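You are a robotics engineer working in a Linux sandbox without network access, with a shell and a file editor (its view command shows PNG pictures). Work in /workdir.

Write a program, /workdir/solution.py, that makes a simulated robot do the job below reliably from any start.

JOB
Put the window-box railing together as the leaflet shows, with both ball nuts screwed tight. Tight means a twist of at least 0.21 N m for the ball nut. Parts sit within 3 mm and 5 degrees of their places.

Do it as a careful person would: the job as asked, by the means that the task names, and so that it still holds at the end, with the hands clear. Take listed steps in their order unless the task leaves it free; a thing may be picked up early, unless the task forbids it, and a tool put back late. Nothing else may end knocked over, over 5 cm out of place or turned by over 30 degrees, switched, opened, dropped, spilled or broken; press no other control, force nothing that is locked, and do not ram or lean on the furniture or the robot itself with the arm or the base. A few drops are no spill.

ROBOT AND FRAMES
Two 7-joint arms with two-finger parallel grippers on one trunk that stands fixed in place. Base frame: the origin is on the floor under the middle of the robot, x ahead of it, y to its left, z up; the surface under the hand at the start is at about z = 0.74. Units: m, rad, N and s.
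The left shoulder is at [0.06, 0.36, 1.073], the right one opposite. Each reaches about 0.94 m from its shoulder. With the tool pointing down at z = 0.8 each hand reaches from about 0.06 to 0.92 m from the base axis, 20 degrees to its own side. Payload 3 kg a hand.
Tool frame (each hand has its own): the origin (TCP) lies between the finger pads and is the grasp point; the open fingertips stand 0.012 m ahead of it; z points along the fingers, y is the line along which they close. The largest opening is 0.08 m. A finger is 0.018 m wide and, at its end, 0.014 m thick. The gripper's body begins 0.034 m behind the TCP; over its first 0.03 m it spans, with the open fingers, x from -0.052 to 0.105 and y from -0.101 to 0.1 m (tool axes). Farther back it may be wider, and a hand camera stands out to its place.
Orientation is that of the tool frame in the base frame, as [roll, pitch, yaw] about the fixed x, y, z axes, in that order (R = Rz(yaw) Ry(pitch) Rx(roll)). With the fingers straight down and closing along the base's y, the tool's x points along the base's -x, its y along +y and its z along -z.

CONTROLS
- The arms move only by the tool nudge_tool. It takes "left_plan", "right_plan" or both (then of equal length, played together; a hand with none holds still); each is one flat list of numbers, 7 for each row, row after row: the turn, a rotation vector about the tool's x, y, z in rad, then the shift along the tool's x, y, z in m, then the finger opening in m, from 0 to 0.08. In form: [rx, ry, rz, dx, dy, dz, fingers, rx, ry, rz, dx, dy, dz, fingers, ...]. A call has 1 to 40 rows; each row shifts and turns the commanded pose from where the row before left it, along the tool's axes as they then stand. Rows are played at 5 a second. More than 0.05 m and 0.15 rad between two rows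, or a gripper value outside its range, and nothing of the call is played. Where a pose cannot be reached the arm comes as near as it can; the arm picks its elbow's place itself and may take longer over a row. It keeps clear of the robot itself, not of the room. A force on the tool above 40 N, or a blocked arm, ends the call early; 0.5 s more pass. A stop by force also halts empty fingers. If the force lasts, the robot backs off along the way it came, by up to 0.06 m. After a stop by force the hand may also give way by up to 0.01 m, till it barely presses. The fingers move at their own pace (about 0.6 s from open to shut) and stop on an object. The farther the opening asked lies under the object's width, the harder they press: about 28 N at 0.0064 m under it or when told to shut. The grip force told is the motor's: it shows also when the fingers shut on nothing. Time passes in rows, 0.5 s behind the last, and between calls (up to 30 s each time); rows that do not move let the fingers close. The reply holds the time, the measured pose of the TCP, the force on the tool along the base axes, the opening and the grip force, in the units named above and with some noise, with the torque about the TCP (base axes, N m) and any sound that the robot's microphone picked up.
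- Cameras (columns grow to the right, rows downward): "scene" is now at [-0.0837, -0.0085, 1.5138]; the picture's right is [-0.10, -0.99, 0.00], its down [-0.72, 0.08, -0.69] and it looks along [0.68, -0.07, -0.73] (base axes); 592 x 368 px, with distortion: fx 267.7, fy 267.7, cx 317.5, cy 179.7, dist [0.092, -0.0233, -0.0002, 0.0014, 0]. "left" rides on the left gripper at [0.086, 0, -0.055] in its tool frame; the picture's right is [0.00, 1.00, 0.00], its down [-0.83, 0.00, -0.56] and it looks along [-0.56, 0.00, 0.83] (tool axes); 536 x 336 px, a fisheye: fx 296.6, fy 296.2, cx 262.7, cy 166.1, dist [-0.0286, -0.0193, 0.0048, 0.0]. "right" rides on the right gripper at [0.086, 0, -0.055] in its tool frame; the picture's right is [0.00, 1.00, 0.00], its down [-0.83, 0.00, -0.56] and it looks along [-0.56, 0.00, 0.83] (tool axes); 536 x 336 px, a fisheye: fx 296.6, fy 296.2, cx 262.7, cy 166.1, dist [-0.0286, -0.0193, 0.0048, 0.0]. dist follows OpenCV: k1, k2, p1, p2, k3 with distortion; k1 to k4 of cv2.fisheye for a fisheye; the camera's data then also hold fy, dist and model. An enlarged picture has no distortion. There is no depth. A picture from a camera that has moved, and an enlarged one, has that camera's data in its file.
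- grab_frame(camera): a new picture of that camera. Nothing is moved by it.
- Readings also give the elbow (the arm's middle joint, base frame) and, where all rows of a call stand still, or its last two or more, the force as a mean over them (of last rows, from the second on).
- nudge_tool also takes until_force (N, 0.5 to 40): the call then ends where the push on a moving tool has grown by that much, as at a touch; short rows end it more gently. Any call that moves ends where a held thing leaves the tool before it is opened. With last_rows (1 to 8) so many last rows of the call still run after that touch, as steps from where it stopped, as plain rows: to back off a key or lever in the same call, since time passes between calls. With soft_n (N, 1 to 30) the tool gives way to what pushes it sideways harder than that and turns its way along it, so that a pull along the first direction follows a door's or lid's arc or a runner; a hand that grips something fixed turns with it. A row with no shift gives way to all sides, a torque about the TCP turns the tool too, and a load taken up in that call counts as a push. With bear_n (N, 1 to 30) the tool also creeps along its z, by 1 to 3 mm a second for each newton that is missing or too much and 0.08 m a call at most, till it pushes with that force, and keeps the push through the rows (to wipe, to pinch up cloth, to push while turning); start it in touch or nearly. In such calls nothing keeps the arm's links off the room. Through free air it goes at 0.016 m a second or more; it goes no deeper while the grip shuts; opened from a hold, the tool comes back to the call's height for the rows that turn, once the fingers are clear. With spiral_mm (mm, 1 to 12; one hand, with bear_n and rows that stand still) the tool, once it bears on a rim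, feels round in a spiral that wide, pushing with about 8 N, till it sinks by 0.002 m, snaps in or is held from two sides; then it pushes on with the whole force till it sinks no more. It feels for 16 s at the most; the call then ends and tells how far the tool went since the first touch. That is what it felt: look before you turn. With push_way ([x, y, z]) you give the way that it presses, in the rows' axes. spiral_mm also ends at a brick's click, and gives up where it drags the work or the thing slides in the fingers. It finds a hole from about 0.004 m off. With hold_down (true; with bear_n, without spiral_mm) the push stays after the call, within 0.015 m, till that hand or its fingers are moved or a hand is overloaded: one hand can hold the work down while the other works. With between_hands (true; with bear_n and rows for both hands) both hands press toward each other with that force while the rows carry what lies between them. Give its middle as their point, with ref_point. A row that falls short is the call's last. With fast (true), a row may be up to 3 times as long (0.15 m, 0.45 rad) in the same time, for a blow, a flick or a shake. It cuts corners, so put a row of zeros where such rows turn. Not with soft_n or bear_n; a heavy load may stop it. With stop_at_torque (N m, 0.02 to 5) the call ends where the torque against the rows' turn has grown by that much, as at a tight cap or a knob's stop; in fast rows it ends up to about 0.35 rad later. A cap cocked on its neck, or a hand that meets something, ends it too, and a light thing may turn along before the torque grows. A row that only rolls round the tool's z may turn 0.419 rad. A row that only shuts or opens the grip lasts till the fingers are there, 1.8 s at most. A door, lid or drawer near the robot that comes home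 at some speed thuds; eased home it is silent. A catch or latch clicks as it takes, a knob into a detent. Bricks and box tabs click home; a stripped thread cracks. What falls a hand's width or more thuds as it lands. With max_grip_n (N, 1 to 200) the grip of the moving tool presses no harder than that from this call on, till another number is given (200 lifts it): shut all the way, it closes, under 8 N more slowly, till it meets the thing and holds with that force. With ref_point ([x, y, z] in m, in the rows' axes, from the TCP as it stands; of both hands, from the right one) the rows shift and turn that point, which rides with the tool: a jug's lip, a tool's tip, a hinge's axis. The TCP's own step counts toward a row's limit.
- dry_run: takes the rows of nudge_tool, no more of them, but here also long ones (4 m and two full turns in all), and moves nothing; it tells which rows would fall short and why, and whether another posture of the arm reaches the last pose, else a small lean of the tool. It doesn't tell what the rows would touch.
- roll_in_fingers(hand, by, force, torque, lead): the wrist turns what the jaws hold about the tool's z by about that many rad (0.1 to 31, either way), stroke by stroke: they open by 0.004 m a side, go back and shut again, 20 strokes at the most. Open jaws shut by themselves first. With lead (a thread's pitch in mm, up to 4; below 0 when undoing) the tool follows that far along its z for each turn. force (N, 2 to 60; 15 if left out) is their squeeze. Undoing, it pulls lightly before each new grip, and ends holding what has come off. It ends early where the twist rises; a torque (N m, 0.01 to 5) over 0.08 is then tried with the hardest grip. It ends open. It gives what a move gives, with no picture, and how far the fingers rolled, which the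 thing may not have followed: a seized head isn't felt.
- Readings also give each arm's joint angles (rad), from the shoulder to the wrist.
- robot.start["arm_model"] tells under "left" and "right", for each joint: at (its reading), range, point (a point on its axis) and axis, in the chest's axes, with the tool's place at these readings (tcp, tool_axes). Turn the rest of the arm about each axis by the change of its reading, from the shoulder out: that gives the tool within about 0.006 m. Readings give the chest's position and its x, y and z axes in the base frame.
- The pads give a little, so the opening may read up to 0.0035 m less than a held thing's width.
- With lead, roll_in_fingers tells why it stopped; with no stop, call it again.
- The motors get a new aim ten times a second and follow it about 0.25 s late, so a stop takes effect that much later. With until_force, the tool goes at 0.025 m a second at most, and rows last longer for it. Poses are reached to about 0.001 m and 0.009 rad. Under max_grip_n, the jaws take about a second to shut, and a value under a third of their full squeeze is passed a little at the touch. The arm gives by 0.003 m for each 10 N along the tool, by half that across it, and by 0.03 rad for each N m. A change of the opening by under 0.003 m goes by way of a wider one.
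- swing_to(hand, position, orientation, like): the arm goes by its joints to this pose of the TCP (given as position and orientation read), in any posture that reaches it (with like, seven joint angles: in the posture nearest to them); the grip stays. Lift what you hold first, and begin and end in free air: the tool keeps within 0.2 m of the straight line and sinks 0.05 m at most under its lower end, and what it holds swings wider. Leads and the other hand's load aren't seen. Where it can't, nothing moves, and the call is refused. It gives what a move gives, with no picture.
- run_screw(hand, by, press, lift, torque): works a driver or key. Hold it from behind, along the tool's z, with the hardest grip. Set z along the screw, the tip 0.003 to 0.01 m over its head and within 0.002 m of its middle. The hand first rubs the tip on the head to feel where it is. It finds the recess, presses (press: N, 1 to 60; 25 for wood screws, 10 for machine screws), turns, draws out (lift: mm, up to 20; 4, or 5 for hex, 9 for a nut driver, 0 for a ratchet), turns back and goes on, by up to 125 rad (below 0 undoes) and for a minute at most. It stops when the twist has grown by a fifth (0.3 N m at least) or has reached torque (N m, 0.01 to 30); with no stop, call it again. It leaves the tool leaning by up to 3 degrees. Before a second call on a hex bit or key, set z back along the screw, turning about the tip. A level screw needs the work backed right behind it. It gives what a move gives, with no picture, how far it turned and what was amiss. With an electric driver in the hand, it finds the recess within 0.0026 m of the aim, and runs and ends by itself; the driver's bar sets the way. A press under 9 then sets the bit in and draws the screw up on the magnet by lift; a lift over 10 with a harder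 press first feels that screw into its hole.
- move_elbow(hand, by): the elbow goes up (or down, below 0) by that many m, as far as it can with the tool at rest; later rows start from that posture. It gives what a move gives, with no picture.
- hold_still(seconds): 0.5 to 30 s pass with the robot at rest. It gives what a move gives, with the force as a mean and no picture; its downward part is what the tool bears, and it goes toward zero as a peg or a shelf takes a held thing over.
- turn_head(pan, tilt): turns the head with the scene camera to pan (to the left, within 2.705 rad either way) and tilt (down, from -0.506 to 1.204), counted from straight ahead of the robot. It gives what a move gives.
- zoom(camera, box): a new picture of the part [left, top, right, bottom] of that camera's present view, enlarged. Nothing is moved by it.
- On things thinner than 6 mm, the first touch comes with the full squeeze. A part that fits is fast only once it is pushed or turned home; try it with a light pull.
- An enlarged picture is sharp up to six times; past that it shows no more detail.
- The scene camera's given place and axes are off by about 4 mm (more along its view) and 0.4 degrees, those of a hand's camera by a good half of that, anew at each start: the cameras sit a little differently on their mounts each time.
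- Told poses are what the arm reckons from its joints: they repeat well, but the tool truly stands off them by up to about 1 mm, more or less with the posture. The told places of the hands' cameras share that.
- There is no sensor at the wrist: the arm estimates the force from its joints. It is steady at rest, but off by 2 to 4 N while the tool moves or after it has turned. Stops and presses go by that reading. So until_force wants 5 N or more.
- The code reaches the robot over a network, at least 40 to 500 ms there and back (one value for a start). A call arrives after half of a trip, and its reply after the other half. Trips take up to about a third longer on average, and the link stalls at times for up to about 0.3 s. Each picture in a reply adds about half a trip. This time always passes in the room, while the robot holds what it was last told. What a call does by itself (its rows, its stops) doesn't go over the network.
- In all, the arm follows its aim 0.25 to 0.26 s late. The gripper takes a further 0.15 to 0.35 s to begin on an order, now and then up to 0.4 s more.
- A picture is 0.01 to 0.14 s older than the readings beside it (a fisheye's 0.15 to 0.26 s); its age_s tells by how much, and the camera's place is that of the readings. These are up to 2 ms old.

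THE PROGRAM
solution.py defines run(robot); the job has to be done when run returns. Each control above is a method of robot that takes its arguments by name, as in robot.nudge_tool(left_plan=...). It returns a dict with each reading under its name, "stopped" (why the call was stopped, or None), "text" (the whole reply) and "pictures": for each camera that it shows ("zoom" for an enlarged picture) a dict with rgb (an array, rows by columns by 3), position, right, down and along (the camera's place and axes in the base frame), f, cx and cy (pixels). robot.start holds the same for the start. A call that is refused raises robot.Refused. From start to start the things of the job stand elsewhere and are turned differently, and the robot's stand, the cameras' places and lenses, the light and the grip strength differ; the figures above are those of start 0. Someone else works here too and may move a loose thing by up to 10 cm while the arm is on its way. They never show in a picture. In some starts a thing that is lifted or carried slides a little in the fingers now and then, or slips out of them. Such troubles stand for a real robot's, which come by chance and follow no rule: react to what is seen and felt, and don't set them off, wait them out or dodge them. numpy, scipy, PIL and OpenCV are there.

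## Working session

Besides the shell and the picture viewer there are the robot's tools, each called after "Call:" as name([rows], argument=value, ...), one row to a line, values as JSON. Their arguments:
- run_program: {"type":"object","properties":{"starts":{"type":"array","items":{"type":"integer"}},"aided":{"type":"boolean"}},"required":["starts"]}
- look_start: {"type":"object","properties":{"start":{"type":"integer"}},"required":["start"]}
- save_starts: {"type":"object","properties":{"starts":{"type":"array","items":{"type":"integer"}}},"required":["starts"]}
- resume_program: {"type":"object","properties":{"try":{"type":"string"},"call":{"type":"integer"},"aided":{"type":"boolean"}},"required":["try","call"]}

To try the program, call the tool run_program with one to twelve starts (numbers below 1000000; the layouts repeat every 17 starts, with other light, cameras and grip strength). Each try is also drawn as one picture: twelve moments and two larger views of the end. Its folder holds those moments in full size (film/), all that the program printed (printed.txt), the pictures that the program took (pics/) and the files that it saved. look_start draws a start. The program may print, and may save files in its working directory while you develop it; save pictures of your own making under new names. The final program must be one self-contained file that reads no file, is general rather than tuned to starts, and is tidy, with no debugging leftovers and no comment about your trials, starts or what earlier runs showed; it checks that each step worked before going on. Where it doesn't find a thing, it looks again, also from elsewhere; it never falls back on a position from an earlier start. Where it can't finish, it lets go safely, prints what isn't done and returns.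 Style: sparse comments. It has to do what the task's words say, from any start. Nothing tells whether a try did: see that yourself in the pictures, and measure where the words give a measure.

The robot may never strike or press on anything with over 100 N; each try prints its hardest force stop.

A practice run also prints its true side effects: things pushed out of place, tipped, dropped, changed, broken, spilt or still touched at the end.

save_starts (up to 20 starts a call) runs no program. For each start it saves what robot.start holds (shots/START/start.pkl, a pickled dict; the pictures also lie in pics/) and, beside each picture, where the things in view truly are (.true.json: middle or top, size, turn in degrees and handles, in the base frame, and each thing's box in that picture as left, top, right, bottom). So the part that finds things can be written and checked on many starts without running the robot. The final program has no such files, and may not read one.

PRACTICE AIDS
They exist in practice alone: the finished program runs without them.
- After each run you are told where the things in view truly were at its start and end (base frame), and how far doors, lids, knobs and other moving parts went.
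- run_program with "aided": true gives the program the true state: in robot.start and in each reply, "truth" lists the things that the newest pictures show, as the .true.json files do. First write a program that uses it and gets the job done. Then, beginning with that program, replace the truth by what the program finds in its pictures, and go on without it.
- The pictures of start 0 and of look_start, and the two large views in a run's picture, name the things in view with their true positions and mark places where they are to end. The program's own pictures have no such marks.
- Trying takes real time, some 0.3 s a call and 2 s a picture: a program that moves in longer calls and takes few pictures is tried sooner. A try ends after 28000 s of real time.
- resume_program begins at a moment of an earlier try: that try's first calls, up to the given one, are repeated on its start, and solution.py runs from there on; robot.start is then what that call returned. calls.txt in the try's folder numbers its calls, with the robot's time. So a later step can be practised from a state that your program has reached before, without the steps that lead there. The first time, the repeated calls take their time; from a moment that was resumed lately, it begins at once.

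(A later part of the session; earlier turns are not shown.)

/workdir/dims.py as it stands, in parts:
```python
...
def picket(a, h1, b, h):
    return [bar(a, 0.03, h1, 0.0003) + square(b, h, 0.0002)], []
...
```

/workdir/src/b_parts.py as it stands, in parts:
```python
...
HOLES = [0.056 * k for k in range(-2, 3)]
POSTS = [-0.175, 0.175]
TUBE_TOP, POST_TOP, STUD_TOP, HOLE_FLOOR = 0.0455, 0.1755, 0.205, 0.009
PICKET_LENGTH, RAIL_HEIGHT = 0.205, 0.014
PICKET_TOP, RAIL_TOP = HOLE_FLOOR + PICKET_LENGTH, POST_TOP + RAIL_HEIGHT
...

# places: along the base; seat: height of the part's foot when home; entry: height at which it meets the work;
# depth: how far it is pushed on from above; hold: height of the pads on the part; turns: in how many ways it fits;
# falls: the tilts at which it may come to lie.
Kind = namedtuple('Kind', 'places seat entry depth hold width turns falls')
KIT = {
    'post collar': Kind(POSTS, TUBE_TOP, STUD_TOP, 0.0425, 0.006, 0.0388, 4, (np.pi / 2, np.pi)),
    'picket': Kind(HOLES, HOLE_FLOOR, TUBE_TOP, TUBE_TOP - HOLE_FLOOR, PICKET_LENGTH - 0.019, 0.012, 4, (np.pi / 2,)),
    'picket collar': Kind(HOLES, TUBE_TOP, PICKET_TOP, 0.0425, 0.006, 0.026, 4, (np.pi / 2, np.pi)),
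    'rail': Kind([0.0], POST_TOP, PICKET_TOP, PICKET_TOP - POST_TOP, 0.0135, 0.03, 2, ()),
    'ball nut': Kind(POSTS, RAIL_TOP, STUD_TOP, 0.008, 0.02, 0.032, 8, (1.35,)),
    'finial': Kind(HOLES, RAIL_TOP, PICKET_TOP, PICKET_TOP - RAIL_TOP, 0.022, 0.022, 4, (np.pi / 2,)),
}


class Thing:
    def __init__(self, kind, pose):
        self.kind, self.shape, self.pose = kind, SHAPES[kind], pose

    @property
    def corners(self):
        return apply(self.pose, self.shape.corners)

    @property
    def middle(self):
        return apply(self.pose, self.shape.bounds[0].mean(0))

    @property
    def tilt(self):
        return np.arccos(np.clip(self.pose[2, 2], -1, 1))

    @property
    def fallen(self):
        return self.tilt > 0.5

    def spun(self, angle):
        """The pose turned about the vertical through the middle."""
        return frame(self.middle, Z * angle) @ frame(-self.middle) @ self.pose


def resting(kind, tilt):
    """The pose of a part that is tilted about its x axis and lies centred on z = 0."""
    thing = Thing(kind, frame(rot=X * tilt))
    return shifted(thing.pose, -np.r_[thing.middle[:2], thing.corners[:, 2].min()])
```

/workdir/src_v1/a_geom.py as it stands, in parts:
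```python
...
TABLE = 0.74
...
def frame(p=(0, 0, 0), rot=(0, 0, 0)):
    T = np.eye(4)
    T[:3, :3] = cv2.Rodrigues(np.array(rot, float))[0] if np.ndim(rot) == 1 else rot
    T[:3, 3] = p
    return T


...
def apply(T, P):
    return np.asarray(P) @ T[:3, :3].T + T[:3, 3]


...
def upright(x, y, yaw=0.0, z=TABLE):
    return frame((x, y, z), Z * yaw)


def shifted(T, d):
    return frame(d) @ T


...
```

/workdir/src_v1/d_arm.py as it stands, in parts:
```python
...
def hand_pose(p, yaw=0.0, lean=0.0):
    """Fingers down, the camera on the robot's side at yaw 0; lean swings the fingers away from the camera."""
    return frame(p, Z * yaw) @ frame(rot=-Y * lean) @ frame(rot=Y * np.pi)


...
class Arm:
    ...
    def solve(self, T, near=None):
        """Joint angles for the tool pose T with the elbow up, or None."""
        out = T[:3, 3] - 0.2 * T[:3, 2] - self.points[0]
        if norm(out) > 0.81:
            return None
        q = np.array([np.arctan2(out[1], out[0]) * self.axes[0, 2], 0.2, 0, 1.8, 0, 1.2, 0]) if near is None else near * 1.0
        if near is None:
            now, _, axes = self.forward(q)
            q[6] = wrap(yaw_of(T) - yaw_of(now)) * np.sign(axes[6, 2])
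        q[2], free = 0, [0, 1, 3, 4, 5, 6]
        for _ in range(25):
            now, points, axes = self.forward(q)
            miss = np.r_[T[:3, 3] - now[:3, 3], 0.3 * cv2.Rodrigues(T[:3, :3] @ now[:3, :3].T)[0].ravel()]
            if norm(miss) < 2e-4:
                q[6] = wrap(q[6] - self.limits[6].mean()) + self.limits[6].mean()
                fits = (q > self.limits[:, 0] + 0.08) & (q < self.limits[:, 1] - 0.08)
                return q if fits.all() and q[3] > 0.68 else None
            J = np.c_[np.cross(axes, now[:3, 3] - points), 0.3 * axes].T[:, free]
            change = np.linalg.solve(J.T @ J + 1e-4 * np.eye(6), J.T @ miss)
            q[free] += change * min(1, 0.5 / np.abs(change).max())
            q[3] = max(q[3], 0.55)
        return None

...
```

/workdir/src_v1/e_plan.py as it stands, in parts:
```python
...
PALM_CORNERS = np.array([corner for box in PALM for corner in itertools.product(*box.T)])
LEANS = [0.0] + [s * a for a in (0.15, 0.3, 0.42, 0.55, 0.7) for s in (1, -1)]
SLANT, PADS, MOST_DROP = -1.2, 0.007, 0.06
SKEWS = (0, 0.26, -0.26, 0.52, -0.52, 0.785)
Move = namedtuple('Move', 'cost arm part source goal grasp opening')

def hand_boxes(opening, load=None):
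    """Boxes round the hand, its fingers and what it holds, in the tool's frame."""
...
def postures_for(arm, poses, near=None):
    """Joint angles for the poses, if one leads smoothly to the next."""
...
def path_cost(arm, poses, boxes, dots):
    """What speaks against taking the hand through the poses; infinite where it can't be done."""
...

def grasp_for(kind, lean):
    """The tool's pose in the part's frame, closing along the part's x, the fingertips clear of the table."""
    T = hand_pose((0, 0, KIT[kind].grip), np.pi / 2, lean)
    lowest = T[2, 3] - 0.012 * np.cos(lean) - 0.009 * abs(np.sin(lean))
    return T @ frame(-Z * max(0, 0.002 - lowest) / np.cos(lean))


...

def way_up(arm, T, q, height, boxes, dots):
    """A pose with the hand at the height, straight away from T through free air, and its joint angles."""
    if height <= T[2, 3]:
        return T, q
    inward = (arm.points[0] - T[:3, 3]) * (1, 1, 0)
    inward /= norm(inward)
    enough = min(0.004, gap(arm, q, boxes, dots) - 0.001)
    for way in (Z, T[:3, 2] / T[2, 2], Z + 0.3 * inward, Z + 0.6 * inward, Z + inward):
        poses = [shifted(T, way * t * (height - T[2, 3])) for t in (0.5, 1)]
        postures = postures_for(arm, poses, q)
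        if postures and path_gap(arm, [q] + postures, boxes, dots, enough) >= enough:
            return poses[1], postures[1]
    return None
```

View /workdir/pics/b.png

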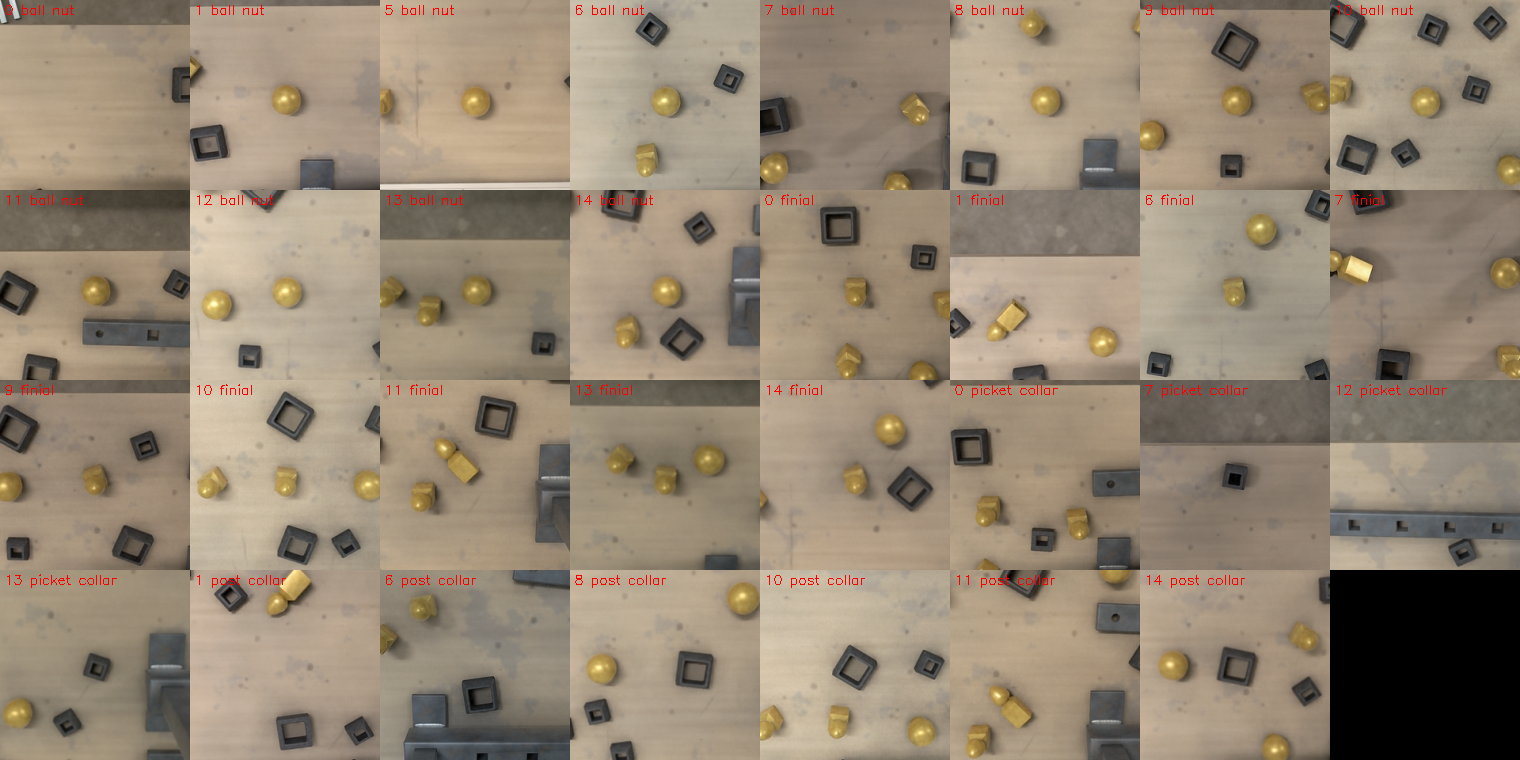

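```bash
cd /workdir && python3 - <<'EOF'
s = open('src/e_plan.py').read()
head = s[:s.index('def grasp_for')]
head = head.replace("LEANS = [0.0] + [s * a for a in (0.15, 0.3, 0.42, 0.55, 0.7) for s in (1, -1)]",
 "TIPS = np.array([(-0.009, 0, 0.012), (0.009, 0, 0.012)])\nLEANS = [0, 0.15, -0.15, 0.3, -0.3, 0.42, -0.42, 0.55, -0.55, -0.7, -0.85]")
head = head.replace("Move = namedtuple('Move', 'cost arm part source goal grasp opening')",
 "\n# source and goal are the part's poses as the grasp sees them; grasp is the tool's pose in that frame.\nMove = namedtuple('Move', 'cost arm grasp goal part source opening', defaults=(None, None, None))")
tail = s[s.index('def way_up'):]
mid = '''def grasp_for(kind, lean, side=1, rests=(upright(0, 0),)):
    """A grasp that closes along the part's x, the fingertips clear of the table in each of the part's rests."""
    T = hand_pose(Z * KIT[kind].hold, side * np.pi / 2, lean) @ frame(-Z * 0.004)
    for rest in rests:
        T = shifted(T, rest[2, :3] * max(0, TABLE + 0.002 - apply(rest @ T, TIPS)[:, 2].min()))
    return T


def variants(kind, T):
    return [T @ frame(rot=Z * 2 * np.pi * k / KIT[kind].turns) for k in range(KIT[kind].turns)]


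def overlook(T):
    """The tool pose T drawn back along the fingers till the hand is above the work."""
    return T @ frame(Z * max((1.0 - T[2, 3]) * T[2, 2] ** 2, 0.09) / T[2, 2])


def slanted(grasp, share=1.0):
    """The grasp turned about the pads towards a slant at which the hand can pass down beside a post."""
    turn = share * (SLANT - np.arctan2(grasp[1, 2], -grasp[2, 2]))
    return frame(Z * PADS, X * turn) @ frame(-Z * PADS) @ grasp


def lift_for(part):
    return 0.015 if part.kind != 'picket' else PICKET_LENGTH + 0.02 if part.fallen else 0.05


def by_cost(moves):
    return sorted((move for move in moves if move.cost < np.inf), key=lambda move: move.cost)


def fittings(arm, kind, entry, grasp, dots):
    """Ways to put a part on, given its pose at the entry. A view across the railing is the best."""
    kit, moves = KIT[kind], []
    for T in variants(kind, entry):
        deep = shifted(T, -Z * kit.depth)
        poses = [deep @ grasp, shifted(T, Z * 0.025) @ grasp]
        if 'collar' in kind:
            if T[0, 1] > 0.5:
                continue
            low = shifted(T, Z * (kit.seat + MOST_DROP - kit.entry))
            poses = [low @ slanted(grasp)] + [deep @ slanted(grasp, share) for share in (1, 0.5)] + poses
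        cost = path_cost(arm, poses, hand_boxes(kit.width + 0.01), dots)
        moves.append(Move(cost + 0.15 * abs(T[1, 1]), arm, grasp, T))
    return by_cost(moves)


def ways_to_fit(arms, kind, entry, dots):
    """The easiest of them for each arm and lean. The rail and the nuts want an upright hand."""
    return [move._replace(cost=move.cost + 1.5 * abs(lean) + 0.1 * arm.parked)
            for arm in arms for lean in (LEANS[:1] if kind in ('rail', 'ball nut') else LEANS[:-1])
            for move in fittings(arm, kind, entry, grasp_for(kind, lean), dots)[:1]]


def direct_moves(puts, part):
    return [move._replace(part=part, source=source, opening=KIT[part.kind].width)
            for move in puts for source in variants(part.kind, part.pose)]


def shifting_moves(arms, part):
    """Moves that keep an upright part upright; a skew grasp takes it by its corners. The goal is at the origin."""
    kit = KIT[part.kind]
    return [Move(1.5 * abs(lean) + abs(skew) + 0.1 * arm.parked, arm, grasp_for(part.kind, lean), np.eye(4), part,
                 source @ frame(rot=Z * skew), kit.width * (np.cos(skew) + abs(np.sin(skew)) * (kit.turns == 4)))
            for arm in arms for lean in (LEANS[:1] if part.kind == 'rail' else LEANS)
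            for skew in (SKEWS if kit.turns == 4 else (0, 0.39) if kit.turns == 8 else (0,))
            for source in variants(part.kind, part.pose)]


def turning_moves(arms, part, turn):
    """Moves that lessen a fallen part's tilt by the turn. The goal is at the origin."""
    rest, moves = resting(part.kind, part.tilt - turn), []
    sources = [T for T in variants(part.kind, part.pose) if abs(T[2, 0]) < 0.2 and T[2, 1] > -0.2]
    for arm, source, side, lean in itertools.product(arms, sources, (1, -1), LEANS):
        grasp = grasp_for(part.kind, lean - side * part.tilt, side, (source, shifted(rest, Z * TABLE)))
        drop = max(0, 0.006 - apply(rest @ grasp, PALM_CORNERS)[:, 2].min())
        if drop < 0.008:
            moves.append(Move(abs(lean) + 30 * drop + 0.1 * arm.parked, arm, grasp, shifted(rest, Z * drop), part, source,
                              KIT[part.kind].width))
    return moves


def righting_moves(arms, part):
    return turning_moves(arms, part, min(part.tilt - KIT[part.kind].rights, 1.5))


def hanging_moves(puts, picket):
    """Moves that take a fallen picket by its point, with an arm that can fit it."""
    return [Move(1.5 * abs(lean) + 0.1 * arm.parked, arm, grasp_for('picket', lean - side * picket.tilt, side, [picket.pose]),
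                 None, picket, picket.pose, KIT['picket'].width)
            for arm in {move.arm for move in puts} for side in (1, -1) for lean in LEANS[:5]]


def easiest(moves, dots, limit=np.inf, slack=0.0):
    """The moves whose picks can be made at a cost within the slack of the best, with the fingers' opening."""
    found = []
    for move in by_cost(moves):
        T = move.source @ move.grasp
        if move.cost < limit and postures_for(move.arm, [T, shifted(T, Z * lift_for(move.part))]):
            for spare, penalty in ((0.02, 0), (0.01, 0.1)):
                cost = path_cost(move.arm, [T, overlook(T)], hand_boxes(move.opening + spare), dots)
                if move.cost + cost + penalty < limit:
                    found.append(move._replace(cost=move.cost + cost + penalty, opening=move.opening + spare))
                    limit = min(limit, found[-1].cost + slack)
                    if cost < 0.3:
                        break
    return [move for move in by_cost(found) if move.cost <= limit]


def set_down_cost(move, goal, dots):
    T = goal @ move.grasp
    return path_cost(move.arm, [shifted(T, Z * 0.04), T, T @ frame(-Z * 0.055)], hand_boxes(move.opening), dots)


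'''
open('src/e_plan.py', 'w').write(head + mid + tail)

s = open('src/b_parts.py').read()
a = s.index("# places: along the base")
b = s.index("class Thing")
s = s[:a] + '''# places: along the base; seat: height of the part's foot when home; entry: height at which it meets the work;
# depth: how far it is pushed on from above; hold: height of the pads on the part; turns: in how many ways it fits;
# rests: the tilts at which it may lie on the table; rights: a tilt from which it falls upright.
Kind = namedtuple('Kind', 'places seat entry depth hold width turns rests rights')
LYING, FLAT = (0, np.pi / 2), (0, np.pi / 2, np.pi)
KIT = {
    'post collar': Kind(POSTS, TUBE_TOP, STUD_TOP, 0.0425, 0.006, 0.0388, 4, FLAT, 0.6),
    'picket': Kind(HOLES, HOLE_FLOOR, TUBE_TOP, TUBE_TOP - HOLE_FLOOR, PICKET_LENGTH - 0.019, 0.012, 4, LYING[1:], 0),
    'picket collar': Kind(HOLES, TUBE_TOP, PICKET_TOP, 0.0425, 0.006, 0.026, 4, FLAT, 0.6),
    'rail': Kind([0.0], POST_TOP, PICKET_TOP, PICKET_TOP - POST_TOP, 0.0135, 0.03, 2, (0,), 0),
    'ball nut': Kind(POSTS, RAIL_TOP, STUD_TOP, 0.008, 0.02, 0.032, 8, (0, 1.35), 0.15),
    'finial': Kind(HOLES, RAIL_TOP, PICKET_TOP, PICKET_TOP - RAIL_TOP, 0.022, 0.022, 4, LYING, 0.17),
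}


''' + s[b:]
open('src/b_parts.py', 'w').write(s)

s = open('src/d_arm.py').read()
s = s.replace("q[2], free = 0, [0, 1, 3, 4, 5, 6]", "free = [0, 1, 3, 4, 5, 6]")
s = s.replace('''"""Joint angles for the tool pose T with the elbow up, or None."""''', '''"""Joint angles for the tool pose T with the elbow up, or swung out as in near; None if there are none."""''')
open('src/d_arm.py', 'w').write(s)
EOF
grep -n "KIT = {" -A8 src_v1/b_parts.py; cat exp5.py; grep -h "fit v" runs/011_start4/log.txt | awk '{print $2, $3, $4, $NF}' | sed 's/v[0-9]*_//' | sort | awk '{k=$1" "$2" "($3 ~ /^d/ ? "" : $3); a[k]=a[k]" "$NF} END {for (k in a) print k, a[k]}' | sort
```

```text
49:KIT = {
50-    'post collar': Kind(POSTS, TUBE_TOP, STUD_TOP, STUD_TOP - 0.0425, 0.006, 0.0388, 4, 'iron'),
51-    'picket': Kind(HOLES, HOLE_FLOOR, TUBE_TOP, HOLE_FLOOR, PICKET_LENGTH - 0.015, 0.012, 4, 'zinc'),
52-    'picket collar': Kind(HOLES, TUBE_TOP, PICKET_TOP, PICKET_TOP - 0.0425, 0.006, 0.026, 4, 'iron'),
53-    'rail': Kind([0.0], POST_TOP, PICKET_TOP, POST_TOP, 0.007, 0.03, 2, 'iron'),
54-    'ball nut': Kind(POSTS, RAIL_TOP, STUD_TOP, RAIL_TOP, 0.0225, 0.032, 8, 'brass'),
55-    'finial': Kind(HOLES, RAIL_TOP, PICKET_TOP, RAIL_TOP, 0.027, 0.022, 4, 'brass'),
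56-}
57-

def _asm(self):
    self.survey(); _state(self)
    rng = np.random.default_rng(int(self.base.pose[0, 3] * 1e6))
    for kind in ('picket', 'finial', 'ball nut', ['picket collar', 'post collar'][rng.integers(2)]):
        try:
            parts = sorted([p for p in self.loose if p.kind == kind], key=lambda p: norm(p.pose[:2, 3] - (0.55, -0.25 if kind != 'picket' else 0.3)))
            move = None
            for part in parts[:3]:
                dots = cloud(self.things([part])); arm = self.arms[kind == 'picket']; g = grasp_for(kind, 0)
                cost, source, opening = best_pick(arm, part, g, dots)
                if cost < np.inf: move = Move(cost, arm, part, source, None, g, opening); break
            if move is None: continue
            self.take(move); h = rng.uniform(0.01, 0.08) if kind == 'picket' else rng.uniform(0.05, 0.18)
            T = shifted(arm.pose, Z * h + (rng.normal(0, 0.008, 3) * (1, 1, 0)))
            if 'collar' in kind: T = T @ frame(rot=Y * rng.choice([-0.75, -0.75, 0]))
            arm.move(T); arm.held = None; arm.set_fingers(0.05); self.loose.remove(part); near = T[:3, 3]
            LOG('DROPPED', kind, h, near); arm.go(overlook(T))
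            for d in ((0, 0), (0.05, 0.12), (0.05, -0.12)):
                self.survey_view(arm, near + (*d, 0), 0.38)
        except Trouble as t: LOG('TROUBLE', t); print('trouble', t)
Job.assemble = _asm
check ['picket collar']  0.72 0.89 0.92 0.93 0.94
check ['picket']   0.95
sight ['base']   0.65 0.00
sight ['picket collar']  0.68 0.79 0.83 0.89 0.90
sight ['picket']   0.96 0.83 0.88 0.94 0.95 0.94
sight ['rail']   0.72
take ['finial']   0.73
take ['picket collar']  0.91 0.95 0.95 0.98 0.98
take ['picket']   0.93
take ['rail']   0.62
```

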